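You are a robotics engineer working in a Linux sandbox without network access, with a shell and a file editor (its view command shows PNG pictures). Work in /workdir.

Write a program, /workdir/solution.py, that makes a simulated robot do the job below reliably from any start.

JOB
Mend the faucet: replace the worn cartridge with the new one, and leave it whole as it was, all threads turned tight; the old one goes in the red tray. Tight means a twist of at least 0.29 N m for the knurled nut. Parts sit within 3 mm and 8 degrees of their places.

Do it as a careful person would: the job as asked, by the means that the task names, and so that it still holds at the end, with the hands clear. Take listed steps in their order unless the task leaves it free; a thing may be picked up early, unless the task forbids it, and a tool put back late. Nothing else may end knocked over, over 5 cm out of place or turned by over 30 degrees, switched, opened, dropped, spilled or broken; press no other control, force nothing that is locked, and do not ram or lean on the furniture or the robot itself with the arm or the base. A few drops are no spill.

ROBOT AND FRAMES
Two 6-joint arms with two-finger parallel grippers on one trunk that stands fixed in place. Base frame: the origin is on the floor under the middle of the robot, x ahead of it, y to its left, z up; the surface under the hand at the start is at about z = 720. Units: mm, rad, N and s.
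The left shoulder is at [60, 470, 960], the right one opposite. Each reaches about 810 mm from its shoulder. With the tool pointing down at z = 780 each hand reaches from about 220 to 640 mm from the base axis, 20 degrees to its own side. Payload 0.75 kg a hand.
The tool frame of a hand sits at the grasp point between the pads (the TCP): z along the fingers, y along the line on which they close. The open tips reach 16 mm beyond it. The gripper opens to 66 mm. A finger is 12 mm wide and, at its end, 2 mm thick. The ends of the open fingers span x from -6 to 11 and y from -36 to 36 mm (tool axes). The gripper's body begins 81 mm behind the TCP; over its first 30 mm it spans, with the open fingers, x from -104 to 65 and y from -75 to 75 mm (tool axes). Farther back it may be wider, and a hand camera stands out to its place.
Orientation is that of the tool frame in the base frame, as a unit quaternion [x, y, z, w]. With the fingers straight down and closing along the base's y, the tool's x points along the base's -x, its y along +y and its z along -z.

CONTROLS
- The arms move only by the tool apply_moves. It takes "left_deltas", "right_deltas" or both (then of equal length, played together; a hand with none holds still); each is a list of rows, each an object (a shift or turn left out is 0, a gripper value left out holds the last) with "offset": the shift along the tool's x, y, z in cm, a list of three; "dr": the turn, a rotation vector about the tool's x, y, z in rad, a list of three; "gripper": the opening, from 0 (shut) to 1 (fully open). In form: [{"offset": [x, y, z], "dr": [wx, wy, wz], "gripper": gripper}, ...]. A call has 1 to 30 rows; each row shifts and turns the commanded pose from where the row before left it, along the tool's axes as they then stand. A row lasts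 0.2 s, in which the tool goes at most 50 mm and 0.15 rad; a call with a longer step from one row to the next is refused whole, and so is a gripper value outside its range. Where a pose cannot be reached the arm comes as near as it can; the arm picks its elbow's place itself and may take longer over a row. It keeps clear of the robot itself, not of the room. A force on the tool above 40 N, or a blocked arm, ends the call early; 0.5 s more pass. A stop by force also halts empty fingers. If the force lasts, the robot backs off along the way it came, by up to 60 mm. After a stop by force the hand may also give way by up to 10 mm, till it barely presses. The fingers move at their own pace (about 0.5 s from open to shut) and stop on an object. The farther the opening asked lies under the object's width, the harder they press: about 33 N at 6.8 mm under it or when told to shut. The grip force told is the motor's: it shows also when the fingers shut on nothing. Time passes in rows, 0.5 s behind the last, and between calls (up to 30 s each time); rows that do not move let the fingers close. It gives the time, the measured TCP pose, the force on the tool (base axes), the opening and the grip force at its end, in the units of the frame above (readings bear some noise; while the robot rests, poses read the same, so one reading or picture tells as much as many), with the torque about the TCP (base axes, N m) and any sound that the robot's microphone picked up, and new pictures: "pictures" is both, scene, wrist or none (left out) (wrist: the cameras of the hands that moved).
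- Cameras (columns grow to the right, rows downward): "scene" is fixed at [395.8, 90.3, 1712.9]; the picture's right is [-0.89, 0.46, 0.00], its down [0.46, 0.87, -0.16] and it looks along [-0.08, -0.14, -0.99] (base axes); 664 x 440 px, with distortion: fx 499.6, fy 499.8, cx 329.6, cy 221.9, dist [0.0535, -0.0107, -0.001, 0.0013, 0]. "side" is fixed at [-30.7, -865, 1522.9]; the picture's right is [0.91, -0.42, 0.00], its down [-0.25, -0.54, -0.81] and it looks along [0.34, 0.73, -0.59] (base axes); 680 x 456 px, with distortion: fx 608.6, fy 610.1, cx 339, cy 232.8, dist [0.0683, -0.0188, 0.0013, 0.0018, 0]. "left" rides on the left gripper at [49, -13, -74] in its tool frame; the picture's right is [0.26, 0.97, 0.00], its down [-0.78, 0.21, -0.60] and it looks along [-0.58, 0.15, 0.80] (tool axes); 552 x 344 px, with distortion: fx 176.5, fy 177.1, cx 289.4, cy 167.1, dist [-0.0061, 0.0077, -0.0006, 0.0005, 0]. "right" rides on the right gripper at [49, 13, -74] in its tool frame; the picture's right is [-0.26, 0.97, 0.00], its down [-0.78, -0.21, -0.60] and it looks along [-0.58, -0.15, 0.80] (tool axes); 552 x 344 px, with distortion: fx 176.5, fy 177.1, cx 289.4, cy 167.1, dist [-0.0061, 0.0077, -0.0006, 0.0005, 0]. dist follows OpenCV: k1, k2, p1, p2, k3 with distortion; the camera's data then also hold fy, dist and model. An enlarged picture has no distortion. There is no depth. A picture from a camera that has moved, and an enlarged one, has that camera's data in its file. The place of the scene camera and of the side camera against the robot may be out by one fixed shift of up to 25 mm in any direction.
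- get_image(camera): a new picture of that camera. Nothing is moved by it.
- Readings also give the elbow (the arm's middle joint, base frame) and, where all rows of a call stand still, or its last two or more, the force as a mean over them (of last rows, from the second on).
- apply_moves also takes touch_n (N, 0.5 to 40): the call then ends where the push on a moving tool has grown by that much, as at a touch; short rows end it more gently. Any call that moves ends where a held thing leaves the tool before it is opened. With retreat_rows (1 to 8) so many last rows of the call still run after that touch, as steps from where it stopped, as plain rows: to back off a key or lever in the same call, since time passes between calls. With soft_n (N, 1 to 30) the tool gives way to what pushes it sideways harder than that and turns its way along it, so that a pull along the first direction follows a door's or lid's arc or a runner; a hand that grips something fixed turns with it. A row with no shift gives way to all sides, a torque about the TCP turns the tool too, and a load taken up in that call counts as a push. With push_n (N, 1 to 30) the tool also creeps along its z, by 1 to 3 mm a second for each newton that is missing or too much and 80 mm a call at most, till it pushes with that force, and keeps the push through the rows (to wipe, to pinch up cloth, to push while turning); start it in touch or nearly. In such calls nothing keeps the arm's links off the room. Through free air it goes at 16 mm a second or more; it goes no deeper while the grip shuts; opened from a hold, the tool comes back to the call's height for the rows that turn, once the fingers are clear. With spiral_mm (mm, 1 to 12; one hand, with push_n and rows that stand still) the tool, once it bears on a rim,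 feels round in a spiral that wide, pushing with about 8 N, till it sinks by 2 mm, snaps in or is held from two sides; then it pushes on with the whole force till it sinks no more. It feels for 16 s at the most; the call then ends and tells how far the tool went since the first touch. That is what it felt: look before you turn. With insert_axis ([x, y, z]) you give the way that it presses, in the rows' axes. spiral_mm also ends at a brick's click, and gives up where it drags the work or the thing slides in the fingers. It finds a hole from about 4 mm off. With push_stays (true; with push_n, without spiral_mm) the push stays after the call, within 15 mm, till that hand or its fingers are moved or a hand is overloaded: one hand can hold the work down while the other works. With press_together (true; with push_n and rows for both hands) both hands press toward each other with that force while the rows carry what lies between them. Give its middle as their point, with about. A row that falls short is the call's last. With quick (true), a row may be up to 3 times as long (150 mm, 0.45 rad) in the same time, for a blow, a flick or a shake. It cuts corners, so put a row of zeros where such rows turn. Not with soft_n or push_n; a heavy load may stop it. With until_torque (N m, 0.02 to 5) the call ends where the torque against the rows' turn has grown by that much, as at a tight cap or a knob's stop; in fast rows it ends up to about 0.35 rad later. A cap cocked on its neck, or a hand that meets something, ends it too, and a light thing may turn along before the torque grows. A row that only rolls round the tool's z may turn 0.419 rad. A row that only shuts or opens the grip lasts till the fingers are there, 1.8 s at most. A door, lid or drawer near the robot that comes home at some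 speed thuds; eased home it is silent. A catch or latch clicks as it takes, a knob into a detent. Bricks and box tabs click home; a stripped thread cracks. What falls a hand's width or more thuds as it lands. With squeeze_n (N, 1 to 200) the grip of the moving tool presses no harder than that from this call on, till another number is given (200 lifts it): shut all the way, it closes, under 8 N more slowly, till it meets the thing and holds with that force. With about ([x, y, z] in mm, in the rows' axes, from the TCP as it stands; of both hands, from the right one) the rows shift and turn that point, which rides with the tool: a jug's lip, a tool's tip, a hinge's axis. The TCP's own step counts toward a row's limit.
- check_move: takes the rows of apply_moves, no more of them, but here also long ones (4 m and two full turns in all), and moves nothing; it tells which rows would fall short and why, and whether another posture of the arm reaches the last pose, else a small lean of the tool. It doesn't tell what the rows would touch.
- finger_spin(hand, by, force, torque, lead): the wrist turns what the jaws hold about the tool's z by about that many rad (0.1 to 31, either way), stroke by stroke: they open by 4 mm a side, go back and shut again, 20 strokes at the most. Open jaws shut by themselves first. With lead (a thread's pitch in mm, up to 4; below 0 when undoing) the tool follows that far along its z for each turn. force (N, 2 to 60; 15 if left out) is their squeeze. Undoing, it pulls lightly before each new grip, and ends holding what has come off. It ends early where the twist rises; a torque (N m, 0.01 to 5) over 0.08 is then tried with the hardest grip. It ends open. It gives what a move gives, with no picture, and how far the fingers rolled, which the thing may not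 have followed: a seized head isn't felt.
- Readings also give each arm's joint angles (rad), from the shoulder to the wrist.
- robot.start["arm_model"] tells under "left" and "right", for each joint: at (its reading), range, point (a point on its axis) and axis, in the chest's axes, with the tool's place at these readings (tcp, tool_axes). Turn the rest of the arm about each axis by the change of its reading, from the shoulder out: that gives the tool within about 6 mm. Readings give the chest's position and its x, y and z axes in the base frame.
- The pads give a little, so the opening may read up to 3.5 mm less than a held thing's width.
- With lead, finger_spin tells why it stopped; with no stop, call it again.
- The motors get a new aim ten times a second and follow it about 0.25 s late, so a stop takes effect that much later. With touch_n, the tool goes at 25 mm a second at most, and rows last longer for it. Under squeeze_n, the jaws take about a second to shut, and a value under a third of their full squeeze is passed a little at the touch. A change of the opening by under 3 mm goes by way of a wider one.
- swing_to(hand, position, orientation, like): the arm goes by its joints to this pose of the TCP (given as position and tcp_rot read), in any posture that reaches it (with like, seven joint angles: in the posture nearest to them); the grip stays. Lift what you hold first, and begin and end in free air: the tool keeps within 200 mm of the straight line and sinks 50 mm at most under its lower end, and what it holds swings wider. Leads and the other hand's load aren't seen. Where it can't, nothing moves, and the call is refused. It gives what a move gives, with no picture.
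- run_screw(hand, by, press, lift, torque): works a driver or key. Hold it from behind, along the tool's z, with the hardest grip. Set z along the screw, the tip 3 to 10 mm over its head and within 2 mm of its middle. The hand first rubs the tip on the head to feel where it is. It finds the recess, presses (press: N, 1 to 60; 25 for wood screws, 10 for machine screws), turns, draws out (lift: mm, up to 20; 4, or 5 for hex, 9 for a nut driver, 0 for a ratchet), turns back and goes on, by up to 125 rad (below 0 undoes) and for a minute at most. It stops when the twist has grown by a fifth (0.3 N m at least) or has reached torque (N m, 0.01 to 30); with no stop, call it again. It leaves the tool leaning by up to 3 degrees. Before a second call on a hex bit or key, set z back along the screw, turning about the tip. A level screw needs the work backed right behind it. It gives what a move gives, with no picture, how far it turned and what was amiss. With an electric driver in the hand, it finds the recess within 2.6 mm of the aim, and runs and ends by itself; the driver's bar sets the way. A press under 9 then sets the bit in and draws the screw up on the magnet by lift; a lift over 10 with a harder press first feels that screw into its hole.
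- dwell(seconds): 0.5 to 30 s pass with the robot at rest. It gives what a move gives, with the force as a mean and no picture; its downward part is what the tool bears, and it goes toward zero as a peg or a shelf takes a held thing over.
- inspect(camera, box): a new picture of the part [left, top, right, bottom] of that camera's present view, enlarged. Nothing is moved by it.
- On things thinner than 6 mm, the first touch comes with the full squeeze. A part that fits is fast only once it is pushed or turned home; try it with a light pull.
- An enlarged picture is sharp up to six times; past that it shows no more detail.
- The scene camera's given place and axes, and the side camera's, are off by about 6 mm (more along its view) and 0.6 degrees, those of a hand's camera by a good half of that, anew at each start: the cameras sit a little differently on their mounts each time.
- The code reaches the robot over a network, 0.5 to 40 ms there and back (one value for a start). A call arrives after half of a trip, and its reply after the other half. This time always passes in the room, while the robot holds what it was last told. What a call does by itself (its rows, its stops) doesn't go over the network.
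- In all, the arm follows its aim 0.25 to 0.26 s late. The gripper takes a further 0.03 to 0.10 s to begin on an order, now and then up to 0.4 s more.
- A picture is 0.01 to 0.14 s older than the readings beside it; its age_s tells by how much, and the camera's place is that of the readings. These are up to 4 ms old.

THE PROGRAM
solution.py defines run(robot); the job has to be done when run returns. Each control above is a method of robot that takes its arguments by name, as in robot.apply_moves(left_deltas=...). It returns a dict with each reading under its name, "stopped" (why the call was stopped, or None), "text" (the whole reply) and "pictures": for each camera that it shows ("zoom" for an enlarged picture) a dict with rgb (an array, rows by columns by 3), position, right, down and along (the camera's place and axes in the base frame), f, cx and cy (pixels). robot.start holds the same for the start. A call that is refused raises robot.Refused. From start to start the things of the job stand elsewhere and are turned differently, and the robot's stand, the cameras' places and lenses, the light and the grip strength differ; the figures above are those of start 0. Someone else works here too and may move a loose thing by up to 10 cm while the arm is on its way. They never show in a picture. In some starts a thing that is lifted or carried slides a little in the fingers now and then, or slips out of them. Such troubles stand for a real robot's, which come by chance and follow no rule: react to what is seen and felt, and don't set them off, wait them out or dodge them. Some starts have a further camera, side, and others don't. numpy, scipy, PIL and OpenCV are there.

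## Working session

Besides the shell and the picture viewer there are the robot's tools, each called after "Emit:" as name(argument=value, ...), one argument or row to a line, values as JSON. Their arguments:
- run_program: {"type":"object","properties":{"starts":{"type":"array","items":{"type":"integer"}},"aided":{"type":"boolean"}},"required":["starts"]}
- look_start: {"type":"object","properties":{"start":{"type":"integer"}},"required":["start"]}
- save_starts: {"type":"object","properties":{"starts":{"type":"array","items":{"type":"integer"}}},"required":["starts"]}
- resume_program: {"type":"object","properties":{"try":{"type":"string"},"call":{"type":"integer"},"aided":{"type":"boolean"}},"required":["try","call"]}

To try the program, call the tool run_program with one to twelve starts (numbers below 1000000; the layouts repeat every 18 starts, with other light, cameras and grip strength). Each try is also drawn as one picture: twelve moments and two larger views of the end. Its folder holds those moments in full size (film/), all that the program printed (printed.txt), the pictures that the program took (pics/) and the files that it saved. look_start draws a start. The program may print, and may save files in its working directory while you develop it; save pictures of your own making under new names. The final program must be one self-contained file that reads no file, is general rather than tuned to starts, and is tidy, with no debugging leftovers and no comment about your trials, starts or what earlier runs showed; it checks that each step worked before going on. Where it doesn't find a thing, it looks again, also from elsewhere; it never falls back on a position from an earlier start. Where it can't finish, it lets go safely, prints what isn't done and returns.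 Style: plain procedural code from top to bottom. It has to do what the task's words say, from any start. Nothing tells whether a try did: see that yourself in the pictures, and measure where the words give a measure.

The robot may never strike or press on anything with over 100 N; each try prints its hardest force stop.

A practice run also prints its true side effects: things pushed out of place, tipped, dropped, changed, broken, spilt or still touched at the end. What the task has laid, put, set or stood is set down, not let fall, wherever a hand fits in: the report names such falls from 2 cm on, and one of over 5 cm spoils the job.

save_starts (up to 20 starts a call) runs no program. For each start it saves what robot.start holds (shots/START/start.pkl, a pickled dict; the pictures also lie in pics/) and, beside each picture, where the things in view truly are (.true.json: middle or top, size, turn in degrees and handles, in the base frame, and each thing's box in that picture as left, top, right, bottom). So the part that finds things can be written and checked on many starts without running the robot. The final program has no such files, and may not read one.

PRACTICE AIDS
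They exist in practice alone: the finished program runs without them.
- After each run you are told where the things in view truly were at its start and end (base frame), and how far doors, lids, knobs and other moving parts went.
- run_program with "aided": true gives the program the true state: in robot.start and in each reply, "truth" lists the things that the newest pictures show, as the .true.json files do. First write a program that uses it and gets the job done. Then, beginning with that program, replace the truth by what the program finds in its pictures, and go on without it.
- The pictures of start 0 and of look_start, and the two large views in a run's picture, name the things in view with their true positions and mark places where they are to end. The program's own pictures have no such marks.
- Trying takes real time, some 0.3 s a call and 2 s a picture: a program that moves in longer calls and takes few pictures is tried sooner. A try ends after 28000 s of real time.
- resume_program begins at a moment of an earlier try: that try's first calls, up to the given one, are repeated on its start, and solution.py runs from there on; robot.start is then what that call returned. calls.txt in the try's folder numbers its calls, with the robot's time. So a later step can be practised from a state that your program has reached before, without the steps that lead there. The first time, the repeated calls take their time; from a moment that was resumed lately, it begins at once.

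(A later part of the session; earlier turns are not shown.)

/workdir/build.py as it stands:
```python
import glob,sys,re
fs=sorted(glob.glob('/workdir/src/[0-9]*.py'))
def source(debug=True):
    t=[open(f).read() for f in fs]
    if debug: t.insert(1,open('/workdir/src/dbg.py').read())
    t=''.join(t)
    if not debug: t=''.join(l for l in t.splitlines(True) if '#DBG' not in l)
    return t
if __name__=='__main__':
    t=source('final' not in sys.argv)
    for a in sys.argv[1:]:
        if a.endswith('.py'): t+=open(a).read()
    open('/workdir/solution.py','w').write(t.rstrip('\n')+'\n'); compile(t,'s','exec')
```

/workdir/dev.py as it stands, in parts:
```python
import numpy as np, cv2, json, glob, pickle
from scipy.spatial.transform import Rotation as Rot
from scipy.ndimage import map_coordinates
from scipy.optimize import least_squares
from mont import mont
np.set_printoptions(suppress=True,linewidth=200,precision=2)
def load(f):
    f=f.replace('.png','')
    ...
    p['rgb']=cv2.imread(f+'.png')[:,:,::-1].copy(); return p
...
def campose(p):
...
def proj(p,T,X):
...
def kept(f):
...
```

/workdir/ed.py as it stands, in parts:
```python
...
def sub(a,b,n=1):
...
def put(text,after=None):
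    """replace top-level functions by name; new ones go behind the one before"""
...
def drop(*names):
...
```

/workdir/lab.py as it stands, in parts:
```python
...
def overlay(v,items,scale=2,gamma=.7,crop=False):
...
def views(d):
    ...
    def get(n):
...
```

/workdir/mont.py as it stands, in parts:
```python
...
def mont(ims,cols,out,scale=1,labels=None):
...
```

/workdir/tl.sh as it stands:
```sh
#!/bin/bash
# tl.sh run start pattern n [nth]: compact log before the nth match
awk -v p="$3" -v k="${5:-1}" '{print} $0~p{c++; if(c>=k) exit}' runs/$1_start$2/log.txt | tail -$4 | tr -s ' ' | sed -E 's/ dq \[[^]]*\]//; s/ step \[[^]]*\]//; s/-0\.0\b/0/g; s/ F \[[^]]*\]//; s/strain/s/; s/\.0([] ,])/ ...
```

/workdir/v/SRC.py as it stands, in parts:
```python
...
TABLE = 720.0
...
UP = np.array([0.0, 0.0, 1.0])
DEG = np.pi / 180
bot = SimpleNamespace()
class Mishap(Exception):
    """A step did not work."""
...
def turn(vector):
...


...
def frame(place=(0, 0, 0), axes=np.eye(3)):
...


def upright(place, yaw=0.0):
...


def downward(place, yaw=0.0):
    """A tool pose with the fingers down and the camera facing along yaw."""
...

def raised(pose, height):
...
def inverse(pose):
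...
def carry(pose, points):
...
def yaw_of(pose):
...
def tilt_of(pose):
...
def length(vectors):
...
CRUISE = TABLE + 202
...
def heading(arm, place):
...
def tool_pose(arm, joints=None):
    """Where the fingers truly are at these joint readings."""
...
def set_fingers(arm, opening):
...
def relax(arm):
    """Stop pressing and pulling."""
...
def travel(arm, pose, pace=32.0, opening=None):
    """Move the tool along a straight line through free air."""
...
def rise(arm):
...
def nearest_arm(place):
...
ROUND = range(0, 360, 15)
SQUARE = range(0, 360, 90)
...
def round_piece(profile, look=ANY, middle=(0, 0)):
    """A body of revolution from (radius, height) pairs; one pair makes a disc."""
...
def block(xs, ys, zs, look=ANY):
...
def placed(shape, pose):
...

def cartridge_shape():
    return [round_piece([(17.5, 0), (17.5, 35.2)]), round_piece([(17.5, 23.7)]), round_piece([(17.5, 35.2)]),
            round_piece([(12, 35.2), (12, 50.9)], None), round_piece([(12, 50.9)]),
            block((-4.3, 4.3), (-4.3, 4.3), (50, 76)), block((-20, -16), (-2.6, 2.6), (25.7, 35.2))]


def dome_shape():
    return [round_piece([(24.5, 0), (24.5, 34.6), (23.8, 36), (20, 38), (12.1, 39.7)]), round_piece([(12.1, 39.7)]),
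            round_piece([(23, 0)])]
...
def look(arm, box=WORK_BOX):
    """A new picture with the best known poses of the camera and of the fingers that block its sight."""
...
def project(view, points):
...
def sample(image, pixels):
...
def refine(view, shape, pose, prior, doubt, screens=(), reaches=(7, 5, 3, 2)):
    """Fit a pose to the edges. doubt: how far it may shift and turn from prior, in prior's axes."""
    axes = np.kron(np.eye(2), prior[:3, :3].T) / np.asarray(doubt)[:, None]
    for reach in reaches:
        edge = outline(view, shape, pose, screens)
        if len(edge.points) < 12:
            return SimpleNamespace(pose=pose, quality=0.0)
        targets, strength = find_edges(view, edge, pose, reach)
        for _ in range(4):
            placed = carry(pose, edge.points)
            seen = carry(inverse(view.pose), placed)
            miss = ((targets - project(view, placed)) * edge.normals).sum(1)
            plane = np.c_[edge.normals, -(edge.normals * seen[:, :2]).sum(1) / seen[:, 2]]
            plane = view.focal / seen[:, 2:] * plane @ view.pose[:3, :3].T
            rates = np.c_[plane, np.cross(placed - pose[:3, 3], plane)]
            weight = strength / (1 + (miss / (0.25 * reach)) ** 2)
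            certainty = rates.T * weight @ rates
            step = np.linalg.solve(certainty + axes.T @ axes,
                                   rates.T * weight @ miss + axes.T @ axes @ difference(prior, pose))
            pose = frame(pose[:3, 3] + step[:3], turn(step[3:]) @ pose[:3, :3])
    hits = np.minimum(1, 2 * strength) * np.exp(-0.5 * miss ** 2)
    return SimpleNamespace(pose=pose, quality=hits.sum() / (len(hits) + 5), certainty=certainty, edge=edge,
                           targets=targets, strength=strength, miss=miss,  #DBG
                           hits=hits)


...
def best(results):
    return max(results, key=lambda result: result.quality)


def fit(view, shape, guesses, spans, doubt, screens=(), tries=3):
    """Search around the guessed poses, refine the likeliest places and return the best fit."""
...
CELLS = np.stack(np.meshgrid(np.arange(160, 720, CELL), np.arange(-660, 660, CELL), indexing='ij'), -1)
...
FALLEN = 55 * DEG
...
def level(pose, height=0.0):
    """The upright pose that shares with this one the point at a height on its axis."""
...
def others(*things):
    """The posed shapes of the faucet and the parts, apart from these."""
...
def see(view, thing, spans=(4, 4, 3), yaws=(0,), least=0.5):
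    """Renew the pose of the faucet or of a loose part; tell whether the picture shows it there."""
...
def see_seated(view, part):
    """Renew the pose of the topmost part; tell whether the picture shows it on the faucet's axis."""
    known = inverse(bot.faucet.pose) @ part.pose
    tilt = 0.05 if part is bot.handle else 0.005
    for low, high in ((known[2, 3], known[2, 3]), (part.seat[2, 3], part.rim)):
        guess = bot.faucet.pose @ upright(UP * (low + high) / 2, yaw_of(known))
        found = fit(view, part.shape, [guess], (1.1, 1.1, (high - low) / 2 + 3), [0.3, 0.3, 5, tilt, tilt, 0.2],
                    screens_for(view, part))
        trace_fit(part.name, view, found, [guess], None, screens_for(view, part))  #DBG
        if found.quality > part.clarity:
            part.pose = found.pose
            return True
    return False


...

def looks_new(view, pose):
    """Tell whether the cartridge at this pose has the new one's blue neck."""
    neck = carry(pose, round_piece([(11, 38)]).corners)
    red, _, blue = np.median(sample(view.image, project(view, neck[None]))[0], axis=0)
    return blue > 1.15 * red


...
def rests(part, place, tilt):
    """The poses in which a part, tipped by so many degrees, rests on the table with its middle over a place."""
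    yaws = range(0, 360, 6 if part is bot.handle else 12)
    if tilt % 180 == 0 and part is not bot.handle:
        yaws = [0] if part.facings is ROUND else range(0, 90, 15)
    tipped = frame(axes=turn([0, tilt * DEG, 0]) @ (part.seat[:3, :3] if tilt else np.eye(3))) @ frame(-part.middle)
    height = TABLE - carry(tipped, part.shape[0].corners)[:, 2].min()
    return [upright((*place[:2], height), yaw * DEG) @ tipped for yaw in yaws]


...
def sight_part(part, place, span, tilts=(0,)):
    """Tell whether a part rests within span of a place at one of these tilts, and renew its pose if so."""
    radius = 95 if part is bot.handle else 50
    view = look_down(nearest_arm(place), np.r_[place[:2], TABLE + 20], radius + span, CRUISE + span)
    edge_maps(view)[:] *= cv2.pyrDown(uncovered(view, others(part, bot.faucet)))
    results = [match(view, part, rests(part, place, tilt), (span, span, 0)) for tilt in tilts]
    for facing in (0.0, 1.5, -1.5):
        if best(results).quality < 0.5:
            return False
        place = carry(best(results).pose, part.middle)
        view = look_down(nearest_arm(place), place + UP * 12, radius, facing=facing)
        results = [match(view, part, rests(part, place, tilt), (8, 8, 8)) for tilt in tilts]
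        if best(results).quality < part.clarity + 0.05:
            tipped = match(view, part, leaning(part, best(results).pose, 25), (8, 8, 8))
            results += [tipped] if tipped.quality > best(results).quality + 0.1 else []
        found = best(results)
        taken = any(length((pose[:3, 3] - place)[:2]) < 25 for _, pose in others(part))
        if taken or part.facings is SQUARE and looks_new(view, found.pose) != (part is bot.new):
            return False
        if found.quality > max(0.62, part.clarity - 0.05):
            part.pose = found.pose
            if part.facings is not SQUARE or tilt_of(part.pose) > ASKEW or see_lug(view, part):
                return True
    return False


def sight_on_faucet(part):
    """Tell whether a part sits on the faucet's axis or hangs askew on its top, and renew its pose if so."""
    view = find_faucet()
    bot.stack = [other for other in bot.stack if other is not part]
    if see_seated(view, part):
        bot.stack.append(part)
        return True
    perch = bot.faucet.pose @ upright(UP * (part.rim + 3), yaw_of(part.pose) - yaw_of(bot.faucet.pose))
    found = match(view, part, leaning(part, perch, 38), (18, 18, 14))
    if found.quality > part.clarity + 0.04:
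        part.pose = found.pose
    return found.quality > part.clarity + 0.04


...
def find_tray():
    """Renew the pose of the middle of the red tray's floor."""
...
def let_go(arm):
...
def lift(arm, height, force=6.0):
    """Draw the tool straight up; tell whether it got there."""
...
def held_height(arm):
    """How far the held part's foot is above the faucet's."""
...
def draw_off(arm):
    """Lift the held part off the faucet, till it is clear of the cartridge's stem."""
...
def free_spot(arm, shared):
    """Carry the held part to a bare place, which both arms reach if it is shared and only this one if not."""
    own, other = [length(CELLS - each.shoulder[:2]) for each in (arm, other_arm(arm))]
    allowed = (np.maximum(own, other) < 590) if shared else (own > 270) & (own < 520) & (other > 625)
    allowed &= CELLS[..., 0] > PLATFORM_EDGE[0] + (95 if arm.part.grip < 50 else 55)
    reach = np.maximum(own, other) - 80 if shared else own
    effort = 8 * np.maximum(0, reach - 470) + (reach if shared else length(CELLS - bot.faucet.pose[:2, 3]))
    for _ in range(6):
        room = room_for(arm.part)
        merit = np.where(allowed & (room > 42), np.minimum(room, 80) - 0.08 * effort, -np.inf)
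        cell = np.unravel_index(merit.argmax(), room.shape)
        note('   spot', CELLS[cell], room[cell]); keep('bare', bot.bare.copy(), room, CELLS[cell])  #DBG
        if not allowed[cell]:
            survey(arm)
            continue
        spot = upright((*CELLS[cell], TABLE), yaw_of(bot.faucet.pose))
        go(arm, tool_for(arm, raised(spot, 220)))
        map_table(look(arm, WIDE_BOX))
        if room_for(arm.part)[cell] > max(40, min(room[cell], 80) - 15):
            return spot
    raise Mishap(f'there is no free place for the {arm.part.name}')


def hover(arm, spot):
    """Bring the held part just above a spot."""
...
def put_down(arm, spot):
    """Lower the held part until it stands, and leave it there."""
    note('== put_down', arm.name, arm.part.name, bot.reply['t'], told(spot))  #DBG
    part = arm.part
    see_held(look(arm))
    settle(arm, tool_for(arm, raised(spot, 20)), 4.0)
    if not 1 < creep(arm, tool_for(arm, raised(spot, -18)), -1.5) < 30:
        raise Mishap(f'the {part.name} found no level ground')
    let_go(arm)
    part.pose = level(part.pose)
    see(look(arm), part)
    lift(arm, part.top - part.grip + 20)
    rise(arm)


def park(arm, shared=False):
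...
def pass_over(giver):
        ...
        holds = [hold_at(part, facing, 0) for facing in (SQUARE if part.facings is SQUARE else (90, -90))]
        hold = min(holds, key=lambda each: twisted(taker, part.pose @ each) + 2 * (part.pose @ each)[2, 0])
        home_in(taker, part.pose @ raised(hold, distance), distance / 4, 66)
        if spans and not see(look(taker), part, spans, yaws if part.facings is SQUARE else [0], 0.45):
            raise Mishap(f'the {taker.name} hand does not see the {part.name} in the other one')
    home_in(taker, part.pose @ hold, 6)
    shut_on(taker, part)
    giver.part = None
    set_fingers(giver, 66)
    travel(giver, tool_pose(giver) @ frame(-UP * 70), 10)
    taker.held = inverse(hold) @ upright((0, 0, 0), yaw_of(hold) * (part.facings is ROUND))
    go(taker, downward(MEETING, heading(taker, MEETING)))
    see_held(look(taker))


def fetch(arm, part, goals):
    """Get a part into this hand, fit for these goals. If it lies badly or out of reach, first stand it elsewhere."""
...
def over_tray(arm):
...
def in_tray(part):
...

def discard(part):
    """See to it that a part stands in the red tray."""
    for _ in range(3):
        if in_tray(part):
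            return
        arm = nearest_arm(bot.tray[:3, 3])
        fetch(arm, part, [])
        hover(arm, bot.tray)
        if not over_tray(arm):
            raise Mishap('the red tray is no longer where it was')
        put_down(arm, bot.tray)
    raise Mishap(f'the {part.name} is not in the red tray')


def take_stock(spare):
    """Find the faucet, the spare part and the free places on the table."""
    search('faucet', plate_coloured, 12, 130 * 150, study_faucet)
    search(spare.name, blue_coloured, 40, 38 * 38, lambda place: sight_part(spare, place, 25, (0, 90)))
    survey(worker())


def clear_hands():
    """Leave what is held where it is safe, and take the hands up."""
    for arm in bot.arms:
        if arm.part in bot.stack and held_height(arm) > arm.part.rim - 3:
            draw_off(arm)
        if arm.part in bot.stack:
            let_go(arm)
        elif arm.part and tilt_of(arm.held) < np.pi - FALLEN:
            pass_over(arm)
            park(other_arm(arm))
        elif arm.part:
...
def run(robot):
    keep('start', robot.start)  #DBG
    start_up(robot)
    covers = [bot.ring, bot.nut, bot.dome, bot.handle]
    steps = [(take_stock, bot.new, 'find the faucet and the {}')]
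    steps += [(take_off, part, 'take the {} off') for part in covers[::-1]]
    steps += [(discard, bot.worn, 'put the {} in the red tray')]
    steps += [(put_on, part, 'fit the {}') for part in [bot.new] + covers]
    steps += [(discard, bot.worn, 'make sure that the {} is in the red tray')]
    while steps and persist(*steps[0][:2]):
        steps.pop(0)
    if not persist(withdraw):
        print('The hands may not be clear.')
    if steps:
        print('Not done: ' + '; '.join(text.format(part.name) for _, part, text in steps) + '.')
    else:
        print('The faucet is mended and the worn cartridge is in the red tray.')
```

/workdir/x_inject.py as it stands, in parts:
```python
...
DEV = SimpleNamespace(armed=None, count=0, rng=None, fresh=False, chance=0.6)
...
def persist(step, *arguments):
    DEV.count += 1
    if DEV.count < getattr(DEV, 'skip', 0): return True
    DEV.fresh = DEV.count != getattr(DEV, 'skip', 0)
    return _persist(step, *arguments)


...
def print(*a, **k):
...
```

```bash
cd /workdir && python3 - <<'E'
from ed import *
sub("return SimpleNamespace(pose=pose, quality=0.0)","return SimpleNamespace(pose=pose, quality=0.0, evidence=-np.inf)")
sub("""certainty=certainty, edge=edge,
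                           targets=targets, strength=strength, miss=miss,  #DBG
                           hits=hits)""","""evidence=(hits - 0.4).sum(),
                           targets=targets, strength=strength, miss=miss, edge=edge, hits=hits,  #DBG
                           certainty=certainty)""")
sub("return max(results, key=lambda result: result.quality)","return max(results, key=lambda result: result.evidence)")
drop('looks_new')
put('''
def shows(view, part, found, margin=0.0):
    """Tell whether a fit is clear enough. A cartridge's neck must also be of one colour: blue for the new one only."""
    if part.facings is SQUARE:
        neck = sample(view.image, project(view, carry(found.pose, round_piece([(11, 38)]).corners)[None]))[0]
        dark, bright = np.percentile(neck.mean(1), (10, 90))
        red, _, blue = np.median(neck, axis=0)
        if bright > 6 * dark or (blue > 0.95 * red) != (part is bot.new):
            return False
    return found.quality > part.clarity + margin
''','match')
sub("""        if found.quality > part.clarity:
            part.pose = found.pose
            return True""","""        if shows(view, part, found):
            part.pose = found.pose
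            return True""")
sub("""        taken = any(length((pose[:3, 3] - place)[:2]) < 25 for _, pose in others(part))
        if taken or part.facings is SQUARE and looks_new(view, found.pose) != (part is bot.new):
            return False
        if found.quality > max(0.62, part.clarity - 0.05):
""","""        if any(length((pose[:3, 3] - place)[:2]) < 25 for _, pose in others(part)):
            return False
        if found.quality > 0.62 and shows(view, part, found, -0.05):
""")
sub("""    if found.quality > part.clarity + 0.04:
        part.pose = found.pose
    return found.quality > part.clarity + 0.04
""","""    if not shows(view, part, found, 0.04):
        return False
    part.pose = found.pose
    return True
""")
sub("""        spot = upright((*CELLS[cell], TABLE), yaw_of(bot.faucet.pose))
""","""        spot = resting(arm, np.r_[CELLS[cell], TABLE])
""")
put('''
def resting(arm, place):
    """The pose in which to leave the held part at a place: upright, unless it was picked up lying."""
    pose = downward(place, heading(arm, place)) @ arm.held
    if tilt_of(pose) < FALLEN:
        return upright(place, yaw_of(bot.faucet.pose))
    return raised(pose, TABLE - carry(pose, arm.part.shape[0].corners)[:, 2].min())
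''','survey')
sub("""    part.pose = level(part.pose)
    see(look(arm), part)""","""    if tilt_of(part.pose) < FALLEN:
        part.pose = level(part.pose)
    see(look(arm), part)""")
put('''
def back_off(arm):
    set_fingers(arm, 66)
    travel(arm, tool_pose(arm) @ frame(-UP * 70), 10)
''','home_in')
sub("""    set_fingers(giver, 66)
    travel(giver, tool_pose(giver) @ frame(-UP * 70), 10)
""","""    back_off(giver)
""")
put('''
def discard(part):
    find_tray()
    arm = nearest_arm(bot.tray[:3, 3])
    fetch(arm, part, [])
    hover(arm, bot.tray)
    if not over_tray(arm):
        raise Mishap('the red tray is no longer where it was')
    put_down(arm, bot.tray)
    if not in_tray(part):
        raise Mishap(f'the {part.name} is not in the red tray')
def check_tray(part):
    if not in_tray(part):
        discard(part)
def clear_hands():
    """Leave what is held where it is safe, and take the hands up."""
    for arm in sorted(bot.arms, key=lambda arm: arm.part is not None):
        if arm.part in bot.stack and held_height(arm) > arm.part.rim - 3:
            draw_off(arm)
        if arm.part in bot.stack:
            let_go(arm)
        elif arm.part:
            park(arm)
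        if tilt_of(tool_pose(arm)) < np.pi - FALLEN:
            back_off(arm)
        elif tool_pose(arm)[2, 3] < CRUISE - 30:
            relax(arm)
            set_fingers(arm, arm.width + 16 * (bot.reply[arm.name + '_grip_force'] > 5))
            lift(arm, 28)
            rise(arm)
''')
sub("steps += [(discard, bot.worn, 'make sure","steps += [(check_tray, bot.worn, 'make sure")
E
python3 build.py x_inject.py; cat > cn.sh <<'E'
#!/bin/bash
# cn.sh run start: call numbers of saved states
grep -B1 '^STATE' runs/$1_start$2/log.txt | grep -v '^--' | paste - - | while read l; do t=${l##* }; echo "$1_start$2 call $(awk -v t=$t '$2==t{n=$1} END{print n}' runs/$1_start$2/calls.txt) $l"; done
E
chmod +x cn.sh; for s in 57 58 59 60; do ./cn.sh 028 $s | tail -1; done
```

```text
028_start57 call 718 DROP worn cartridge ([336.0, -29.0, 752.0], 90)	STATE 871.1
028_start58 call 1029 DROP handle ([332.0, -107.0, 733.0], 176)	STATE 1180.8
028_start59 call 569 DROP worn cartridge ([331.0, -60.0, 737.0], 90)	STATE 657.8
028_start60 call 758 DROP new cartridge ([443.0, -173.0, 747.0], 129)	STATE 883.4
```

```bash
cd /workdir && python3 - <<'E'
t=open('x_inject.py').read()
t=t.replace("if DEV.count < getattr(DEV, 'skip', 0): return True","if DEV.count != getattr(DEV, 'skip', DEV.count) and step is not withdraw: return True")
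open('x_inject.py','w').write(t)
E
python3 build.py x_inject.py
```

```text
(no output)
```

Emit:
resume_program(
  try="028_start59",
  call=569,
  aided=true,
)

```text
start 59: the program ran to its end; ended at 1107 s after 343 calls; force stops 0; side effects: none; picture: runs/029_start59/film.png
truly, at the start (base frame, mm): new cartridge middle [450.0, -216.0, 758.0], turned 179.0 degrees; faucet handle middle [445.0, -52.0, 862.0], turned -90.0 degrees; dome cover middle [445.0, -86.0, 826.0], turned -90.0 degrees; scrap top [399.0, 251.0, 724.0], turned -80.0 degrees; spare faucet middle [445.0, -30.0, 770.0], turned -90.0 degrees; white tray middle [515.0, -357.0, 728.0], turned -56.0 degrees; red tray middle [399.0, 251.0, 728.0], turned -80.0 degrees
truly, at the end (base frame, mm): new cartridge middle [450.0, -216.0, 758.0], turned 179.0 degrees; pressure ring middle [412.0, -500.0, 726.0], turned -139.0 degrees; faucet handle middle [287.0, -169.0, 737.0], turned -90.0 degrees; knurled nut middle [345.0, -408.0, 734.0], turned 85.0 degrees; dome cover middle [338.0, -297.0, 739.0], turned -104.0 degrees; worn cartridge middle [394.0, 248.0, 762.0], turned -91.0 degrees; scrap top [399.0, 251.0, 724.0], turned -80.0 degrees; red tray middle [399.0, 251.0, 728.0], turned -80.0 degrees; white tray middle [515.0, -357.0, 728.0], turned -56.0 degrees; side rail middle [440.0, 561.0, 742.0], turned 0.0 degrees; spare faucet middle [445.0, -31.0, 770.0], turned -90.0 degrees
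truly, parts that move: green welcome box left inner wall turns from 90 (shut) to 0 (open) degrees: 0 at the start, 0 to 0 on the way, 0 at the end; green welcome box left wall top turns from 90 (shut) to 0 (open) degrees: 0 at the start, 0 to 0 on the way, 0 at the end; green welcome box left outer wall turns from 90 (shut) to 0 (open) degrees: -0 at the start, -0 to -0 on the way, -0 at the end; green welcome box left back ear turns from 90 (shut) to 0 (open) degrees: 0 at the start, 0 to 0 on the way, 0 at the end; green welcome box left front ear turns from 90 (shut) to 0 (open) degrees: -0 at the start, -0 to -0 on the way, -0 at the end; green welcome box left lid wing turns from 90 (shut) to 0 (open) degrees: 0 at the start, 0 to 0 on the way, 0 at the end; green welcome box back wall turns from 90 (shut) to 0 (open) degrees: -0 at the start, -0 to -0 on the way, -0 at the end
Setback: the fingers missed the worn cartridge.
Setback: the worn cartridge slipped out of the fingers.
Setback: the fingers missed the worn cartridge.
The faucet is mended and the worn cartridge is in the red tray.
```

Emit:
resume_program(
  try="028_start58",
  call=1029,
  aided=true,
)

```text
start 58: the program ran to its end; ended at 1408 s after 166 calls; force stops 0; side effects: none; picture: runs/030_start58/film.png
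truly, at the start (base frame, mm): new cartridge middle [386.0, -237.0, 758.0], turned -1.0 degrees; faucet handle middle [445.0, -52.0, 862.0], turned -90.0 degrees; dome cover middle [445.0, -86.0, 826.0], turned -90.0 degrees; scrap top [315.0, 272.0, 724.0], turned -86.0 degrees; spare faucet middle [445.0, -30.0, 770.0], turned -90.0 degrees; red tray middle [315.0, 272.0, 728.0], turned -86.0 degrees
truly, at the end (base frame, mm): new cartridge middle [444.0, -86.0, 824.0], turned -89.0 degrees; faucet handle middle [445.0, -52.0, 863.0], turned -90.0 degrees; dome cover middle [445.0, -86.0, 826.0], turned -90.0 degrees; worn cartridge middle [310.0, 270.0, 762.0], turned -91.0 degrees; scrap top [316.0, 272.0, 724.0], turned -86.0 degrees; red tray middle [316.0, 272.0, 728.0], turned -86.0 degrees; white tray middle [537.0, -348.0, 728.0], turned -113.0 degrees; side rail middle [440.0, 561.0, 742.0], turned 0.0 degrees; spare faucet middle [445.0, -31.0, 770.0], turned -90.0 degrees
truly, parts that move: green welcome box left inner wall turns from 90 (shut) to 0 (open) degrees: 0 at the start, 0 to 0 on the way, 0 at the end; green welcome box left wall top turns from 90 (shut) to 0 (open) degrees: 0 at the start, 0 to 0 on the way, 0 at the end; green welcome box left outer wall turns from 90 (shut) to 0 (open) degrees: -0 at the start, -0 to -0 on the way, -0 at the end; green welcome box left back ear turns from 90 (shut) to 0 (open) degrees: 0 at the start, 0 to 0 on the way, 0 at the end; green welcome box left front ear turns from 90 (shut) to 0 (open) degrees: -0 at the start, -0 to -0 on the way, -0 at the end; green welcome box left lid wing turns from 90 (shut) to 0 (open) degrees: 0 at the start, 0 to 0 on the way, 0 at the end
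The faucet is mended and the worn cartridge is in the red tray.
```

```bash
cd /workdir && grep -E ' see .*cart|held|==|cost|MISHAP|home' runs/029_start59/log.txt | tr -s ' ' | sed -E 's/\.0([] ,])/\1/g; s/worn cartridge//' | cut -c1-130 | head -70; for k in 1 2 3; do ./tl.sh 029 59 MISHAP 4 $k | cut -c1-130; done
```

```text
== find  667.4
 see 104  q 0.29 [442.5 -81.6 863.1 -0 0.2 -1.3] TRUE [331, -60, 737] -102 90 [711, 762]
 see 104  q 0.61 [442 -81.8 788.1 -0.3 0.1 -1.3] TRUE [331, -60, 737] -102 90 [711, 762]
 see 104  q 0.72 [436.4 -89.5 826.9 -11.9 -0.2 -0.1] TRUE [331, -60, 737] -102 90 [711, 762]
 see 105  q 0.32 [420.4 -81.1 720 -0 0 75.9] TRUE [331, -60, 737] -102 90 [711, 762]
 see 105  q 0.45 [412.2 -69.4 741.2 -57.2 -0.1 180] TRUE [331, -60, 737] -102 90 [711, 762]
 see 106  q 0 [464.7 -84.9 720 0 0 75] TRUE [331, -60, 737] -102 90 [711, 762]
 see 106  q 0.42 [410.9 -84.1 865.4 56.6 2.2 3.9] TRUE [331, -60, 737] -102 90 [711, 762]
 see 107  q 0.26 [479.7 -23.8 720.5 0 -0 32.5]
 see 107  q 0.4 [462.7 -35.1 806.4 -53.9 12.5 165.1]
 see 108  q 0 [462.7 -69.9 720 0 0 75] TRUE [331, -60, 737] -102 90 [711, 762]
 see 108  q 0.65 [367.2 -68.5 750.5 -55.9 12.2 167.7] TRUE [331, -60, 737] -102 90 [711, 762]
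 see 109  q 0.38 [348.6 -59.5 720.2 0.2 -0.2 62.1] TRUE [331, -60, 737] -102 90 [711, 762]
 see 109  q 0.73 [364.8 -64.1 739.8 -56.1 11.8 168.3] TRUE [331, -60, 737] -102 90 [711, 762]
 hold cost 13.31
== pick_up right  699.1 [-6.3 -0 7.3 57.2 0 179.2]
 see 110  q 0.68 [366.1 -64.8 735.9 -56 11.9 167.9] TRUE [331, -60, 737] -102 90 [711, 762]
 see 111  q 0.71 [366 -65 736.1 -56.1 11.6 168.2] TRUE [331, -60, 737] -102 90 [711, 762]
 held 112  q 0.76 [-0.7 1.3 1.3 -0.2 1.2 -0.6] span 4
 see 112  q 0.76 [367.6 -62.9 913.2 -56.2 11.2 170] TRUE [332, -60, 915] -101 90 [889, 941]
== pass_over right 739.9
 home [0 -1.6 2.4 -0.5 0.6 -0.1] [1.1 0.7 0.6 -0.2 1.8 2.6]
 home [1 -0.9 1.5 0 0.1 0.1] [1.1 0.8 0.5 -0.2 1.9 2.6]
 held 113  q 0.83 [-0 0.1 0 -0 -0.2 -0.1] span 4
 see 113  q 0.83 [337.4 -17.1 1009 0 57.3 89.8] TRUE [340, 17, 1010] 179 92 [984, 1036]
 home [-1.3 -0.4 0.5 -0.5 0.2 0.3] [0.4 0.2 2.3 1.8 1.3 -2.1]
 home [-3.1 1.4 -1.1 0.2 0.4 -0.1] [0.5 0.2 2.2 2 1.2 -2.1]
 home [-2.8 1.7 -0.3 0.2 0.4 -0.5] [0.5 0.2 2.2 2 1.2 -2.1]
 home [-1 2.2 0.9 0 -0.1 -0.1] [0.5 0.2 2.2 2 1.2 -2.1]
 home [0.4 1.2 2.7 -0.2 -0.3 -0] [0.5 0.2 2.2 2 1.2 -2.1]
 see 114  q 0.76 [343.7 -21.6 1015.8 0.4 57.3 88.3] TRUE [341, 18, 1009] 179 92 [983, 1036]
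 home [-2.1 -0.3 1.4 -0.3 0.3 0.1] [0.6 0.3 2.1 2 1.2 -2]
 home [-1 1.8 0.2 -0 -0.2 0.1] [0.6 0.3 2.1 2 1.2 -2]
 see 115  q 0.74 [343.8 -21.2 1014.6 0.4 57.3 88.3] TRUE [341, 18, 1009] 179 92 [983, 1035]
 home [-2.6 0.8 0.3 -0.2 0.2 0] [0.7 0.3 2.1 2.1 1.1 -2]
 home [-2.7 1.6 0.8 -0.1 0.1 -0.1] [0.7 0.3 2.1 2.1 1.1 -2]
 home [-1.7 1.5 2.1 -0.1 -0 -0.1] [0.7 0.3 2.1 2.1 1.1 -2]
 home [0.2 0.4 5 -0.4 -0.5 -0.1] [0.7 0.3 2.1 2.1 1.1 -2]
 held 116  q 0.64 [-0.7 -0.1 2.8 -0.1 -3.7 -0.2] span 4
 see 116  q 0.64 [343.1 -1.2 931.2 -4.3 7.1 121.2] TRUE [338, 3, 973] -150 6 [933, 1013]
 held 116  q 0.64 [-0.7 -0.1 2.8 -0.1 -3.7 -0.2] span 12
 see 116  q 0.64 [343.1 -1.2 931.2 -4.3 7.1 121.2] TRUE [338, 3, 973] -150 6 [933, 1013]
 held 118  q 0.64 [0.3 -0.1 3.9 -0.1 -0.9 -0.3] span 4
 see 118  q 0.64 [339.6 92.6 835.5 1.1 -0.6 0.1] TRUE [343, 91, 881] 88 3 [842, 920]
 held 118  q 0.73 [-3.7 0.1 -2.8 0.1 3.2 0.6] span 12
 see 118  q 0.73 [340.6 92.6 842.2 -3.1 -0.9 -0.8] TRUE [343, 91, 881] 88 3 [842, 920]
== put_down left  817.1 [340 90 720 0 0 -0.3]
 held 119  q 0.71 [-1.2 0.1 -1.2 0.1 1.4 0.1] span 4
 see 119  q 0.71 [339.3 91 741.2 -1.1 -0.7 -0.7] TRUE [343, 89, 779] 89 0 [741, 817]
 see 120  q 0.76 [342.1 86.5 719.8 0.2 -0.6 -1.1] TRUE [346, 85, 758] 90 0 [720, 796]
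== find  837.4
 see 121  q 0.73 [343.6 88.9 719.3 0.4 -0 83.7] TRUE [346, 85, 758] 90 0 [720, 796]
 see 121  q 0.37 [359.5 98 730.4 -46 -34.1 -143.4] TRUE [346, 85, 758] 90 0 [720, 796]
 see 122  q 0.75 [343.7 88.8 719.9 0.6 -0.3 81.6] TRUE [346, 85, 758] 90 0 [720, 796]
 see 122  q 0.34 [361.5 96.7 731.2 -45.8 -34.2 -143.2] TRUE [346, 85, 758] 90 0 [720, 796]
 see 123  q 0.74 [342.5 90.1 720 0.3 -0.1 28.6] TRUE [346, 85, 758] 90 0 [720, 796]
 see 123  q 0.37 [360.9 83.9 734.7 -51.7 24.2 155] TRUE [346, 85, 758] 90 0 [720, 796]
 hold cost 0.0
== pick_up left  852.7 [2.5 0 73 0 0 -0]
 see 124  q 0.68 [344.1 90.1 719.6 0.1 -0 27.9] TRUE [346, 85, 758] 90 0 [720, 796]
 see 125  q 0.63 [344.4 90.4 719.7 0.1 -0 28.2] TRUE [346, 85, 758] 90 0 [720, 796]
MISHAP the fingers missed the  Traceback (most recent call last):
== find  892.6
 see 129  q 0.71 [343.2 89.1 718.3 0.3 0.1 2.4] TRUE [345, 86, 758] 90 0 [720, 796]
 see 129  q 0.37 [357.7 100.4 731.8 -38.1 -42.8 -131.6] TRUE [345, 86, 758] 90 0 [720, 796]
 see 130  q 0.76 [343 89.8 719.6 0.7 -0.3 81.1] TRUE [345, 86, 758] 90 0 [720, 796]
 see 130  q 0.34 [360.6 99.4 732.6 -45.9 -33.8 -143.4] TRUE [345, 86, 758] 90 0 [720, 796]
 see 131  q 0.73 [341.9 91.1 719.8 0.3 -0.2 0.5] TRUE [345, 86, 758] 90 0 [720, 796]
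 see 131  q 0.38 [359.1 85.5 734.4 -52 24 155.2] TRUE [345, 86, 758] 90 0 [720, 796]
 hold cost 0.0
 . 868 l 1 [346.8 90.9 794.2] lag [0 8 0 2 -4 -4] -0.04 w 29.9 0.2 
 settled [-0.1 0.6 -1.5 0.5 0.4 0.2] 1
 . 868.9 l 1 [346 91.9 794] lag [0 9 0 2 2 -4] 0.03 w 10.9 33 
MISHAP the fingers missed the worn cartridge Traceback (most recent call last):
 . 934 l 1 [339.1 87.3 791.5] lag [0 4 13 2 2 -4] -0.05 w 8.1 33.1 
 . 936.2 l 11 [340 86.8 884.3] lag [1 75 92 -2 -132 -4] 0.06 w 0 25.6 STOP stopped in row 9 (left hand): the held thing left the t
 set_aim 936.9 [0 21 7 0 -1 0] 
MISHAP the worn cartridge slipped out of the fingers Traceback (most recent call last):
 . 995.2 l 1 [343.9 89.7 792.6] lag [1 7 6 -2 5 0] 0.04 w 29.9 0.2 
 settled [0.4 0 0.1 0.4 0.4 0.1] 2
 . 996.1 l 1 [343.8 89 792.4] lag [0 7 7 4 1 -4] -0.04 w 11.2 33 
MISHAP the fingers missed the worn cartridge Traceback (most recent call last):
```

```bash
cd /workdir && grep lug runs/029_start59/log.txt | tr -s ' ' | head; cat > ovc.py <<'E'
from lab import *
import sys
# ovc.py run start:view,view ...   cropped overlay of the best fit made in these views
ims=[];L=[]
for a in sys.argv[2:]:
    s,ns=a.split(':'); d=f'runs/{sys.argv[1]}_start{s}'; V,get=views(d); F=kept(d+'/fits.pkl')
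    for n in map(int,ns.split(',')):
        f=max([x for x in F if x[0]==n and x[1]!='faucet'],key=lambda x:x[2].quality); im=overlay(get(n),[f[2]],scale=3,crop=True); k=400/max(im.shape[:2]); im=cv2.resize(im,None,fx=k,fy=k,interpolation=cv2.INTER_AREA); o=np.zeros((402,402,3),np.uint8); o[:im.shape[0],:im.shape[1]]=im; ims.append(o); L.append(f'{s}:{n} {f[1][:4]} {f[2].quality:.2f}')
mont(ims,min(4,len(ims)),'v/a.png',.85,L)
E
python3 ovc.py 029 59:109,115,116,119,122,123,124,125
```

```text
 lug [2.6 3.4 1.9 3.0] [343.7 88.8 719.9 0.6 -0.3 171.6]
 lug [4.8 2.6 2.3 2.2] [342.5 90.1 720.0 0.3 -0.1 28.6]
 lug [2.6 3.5 1.7 3.3] [343.0 89.8 719.6 0.7 -0.3 171.1]
 lug [3.2 1.8 8.5 1.7] [341.9 91.1 719.8 0.3 -0.2 -179.5]
 lug [2.4 3.4 2.0 3.9] [343.5 86.1 719.8 0.7 -0.2 -9.0]
 lug [4.2 2.0 2.4 1.6] [342.3 87.3 719.9 0.4 0.0 58.4]
 lug [2.4 1.6 3.4 2.1] [343.1 86.1 719.9 0.6 -0.3 -171.6]
 lug [6.4 2.0 2.7 2.1] [393.3 250.8 724.5 0.7 -0.4 -0.8]
```

View /workdir/v/a.png

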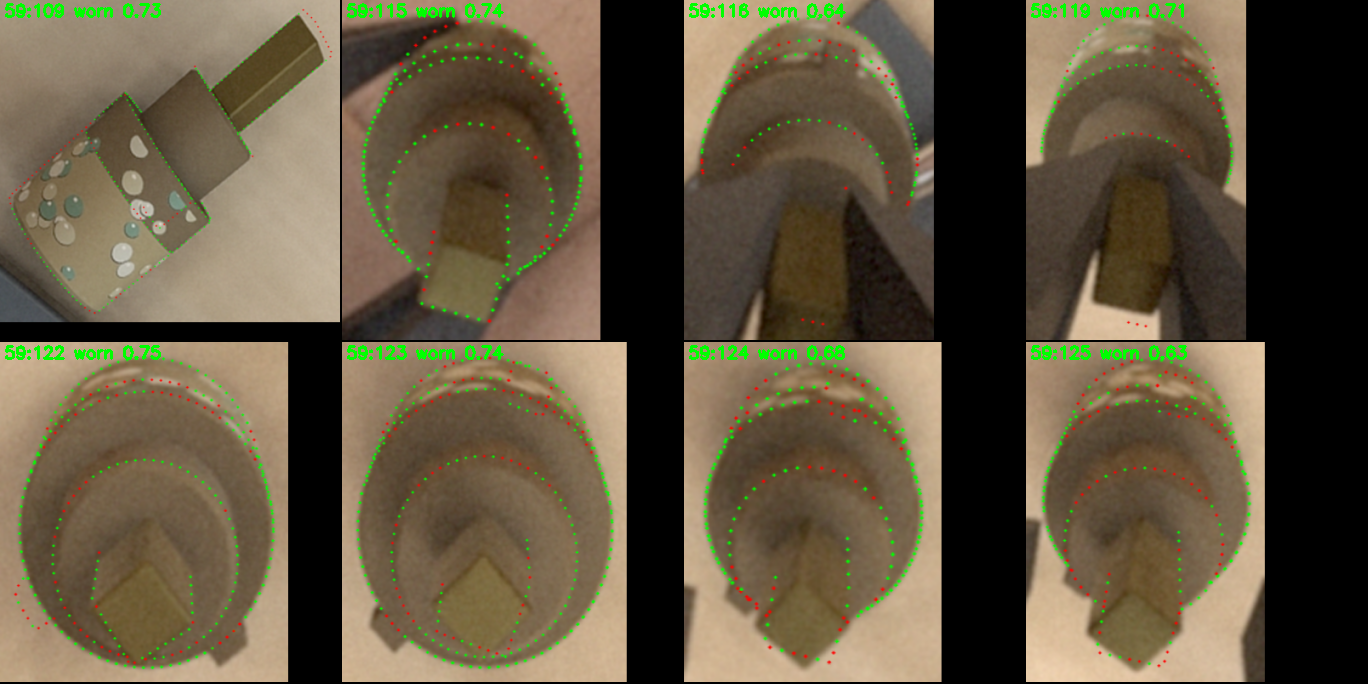

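```bash
cd /workdir && cat > g6.py <<'E'
from lab import *
import glob
R={}
for d in sorted(glob.glob('runs/02[79]_start*')):
    V,get=views(d); done=set()
    for n,name,f,args in kept(d+'/fits.pkl'):
        if 'cartridge' in name and f.quality>.5 and tilt_of(f.pose)<.3 and n not in done:
            t=V[n][4].get(name); ok=t is not None and length(t['centre']-carry(f.pose,UP*38))<20
            if not ok: continue
            done.add(n); v=get(n); old=cartridge_shape(); new=old[:-1]+[block((-4.3,4.3),(-4.3,4.3),[76])]+old[-1:]; row=[]
            kind='held' if args[1]=='held' else 'seat' if args[1] is None else 'table' if len(args[0])==1 else 'search'
            for sh in (old,new):
                if kind=='held':
                    held=inverse(v.tool)@args[0][0]; g=fit(v,placed(sh,held),[v.tool @ frame(axes=turn([0, p * DEG, 0])) for p in range(-8,9,4)],(4,2.5,5),[5,.3,5,.005,.1,.03],args[2],4); g.pose=g.pose@held
                elif kind=='seat': g=fit(v,sh,args[0],(1.1,1.1,4),[.3,.3,5,.005,.005,.2],args[2])
                else: g=fit(v,sh,args[0] if kind=='table' or sh is old else [args[0][0]@upright((0,0,0),y*DEG) for y in range(0,360,12)],np.minimum(args[1],15),[50,50,5,.005,.005,.2],args[2],5)
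                row+=[g.quality,(yaw_of(g.pose)/DEG-t['yaw']-90+45)%90-45,carry(g.pose,UP*38)[2]-t['centre'][2]]
            R.setdefault((name[:4],kind),[]).append(row)
for k,r in R.items():
    r=np.array(r); print(k,len(r))
    for o in (0,3): print('   ',*np.percentile(r[:,o:o+3],[0,10,50,90,100],axis=0).T.round(2))
E
python3 g6.py
```

```text
('new ', 'search') 26
    [0.77 0.81 0.84 0.87 0.88] [-3.65 -1.76 -0.22  0.51  5.43] [-2.83 -2.31 -0.57  0.04  0.2 ]
    [0.79 0.82 0.86 0.89 0.9 ] [-0.39 -0.29  0.3   0.84  0.99] [-2.58 -2.2  -0.51  0.04  0.18]
('worn', 'seat') 24
    [0.72 0.76 0.8  0.84 0.86] [-2.32 -2.1   0.18  1.73  1.87] [-1.46 -0.8   0.12  1.99  2.67]
    [0.71 0.77 0.8  0.84 0.87] [-3.3  -1.92  0.33  1.62  1.76] [-1.64 -0.89 -0.22  1.37  2.49]
('worn', 'held') 39
    [0.64 0.75 0.83 0.86 0.89] [-0.47 -0.01  0.53  1.07  2.09] [-7.52 -1.62 -0.13  1.54  2.69]
    [0.7  0.76 0.83 0.86 0.9 ] [-0.57  0.    0.55  1.03  1.46] [-1.91 -1.51 -0.29  1.48  2.64]
('worn', 'table') 33
    [0.63 0.69 0.84 0.86 0.87] [-33.88  -0.95   0.24   1.02  28.17] [-1.43 -0.64  0.21  1.29  2.18]
    [0.6  0.7  0.84 0.87 0.87] [-32.1   -0.53   0.23   1.02  22.72] [-1.45 -0.6   0.22  1.31  2.21]
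('worn', 'search') 51
    [0.71 0.74 0.85 0.88 0.9 ] [-33.64  -2.42   0.09   1.23  28.65] [-1.74 -0.91  0.57  2.37  2.79]
    [0.75 0.77 0.84 0.87 0.89] [-3.71 -0.39  0.09  0.75  2.98] [-1.62 -0.88  0.57  2.36  2.72]
('new ', 'table') 15
    [0.81 0.82 0.84 0.87 0.88] [-0.27  0.08  0.48  0.95  1.28] [-2.74 -2.31 -1.19 -0.47  0.06]
    [0.83 0.83 0.84 0.87 0.89] [-0.28  0.04  0.44  0.9   1.12] [-2.69 -2.28 -1.18 -0.52  0.08]
('new ', 'held') 21
    [0.75 0.8  0.84 0.88 0.88] [-0.18 -0.02  0.67  1.26  1.67] [-2.7  -1.56 -0.87 -0.06  0.46]
    [0.76 0.79 0.84 0.88 0.89] [-0.15 -0.06  0.64  1.31  1.49] [-2.8  -1.38 -0.92 -0.11  0.51]
('new ', 'seat') 6
    [0.74 0.75 0.81 0.85 0.86] [-0.3  -0.05  0.54  1.06  1.54] [-0.2   0.09  0.74  1.21  1.28]
    [0.75 0.75 0.82 0.85 0.86] [-0.13 -0.02  0.27  0.92  1.42] [-0.75 -0.24  0.47  0.97  1.  ]
```

```bash
cd /workdir && python3 - <<'E'
from ed import *
put('''
def cartridge_shape():
    """Body, neck, square stem and lug."""
    return [round_piece([(17.5, 0), (17.5, 35.2)]), round_piece([(17.5, 23.7)]), round_piece([(17.5, 35.2)]),
            round_piece([(12, 35.2), (12, 50.9)], None), round_piece([(12, 50.9)]),
            block((-4.3, 4.3), (-4.3, 4.3), (50, 76)), block((-4.3, 4.3), (-4.3, 4.3), [76]),
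            block((-20, -16), (-2.6, 2.6), (25.7, 35.2))]
''')
sub("""    yaws = range(0, 360, 6 if part is bot.handle else 12)
    if tilt % 180 == 0 and part is not bot.handle:
        yaws = [0] if part.facings is ROUND else range(0, 90, 15)
""","""    yaws = [0] if part.facings is ROUND and tilt % 180 == 0 else range(0, 360, 6 if part is bot.handle else 12)
""")
E
python3 build.py x_inject.py
```

```text
(no output)
```

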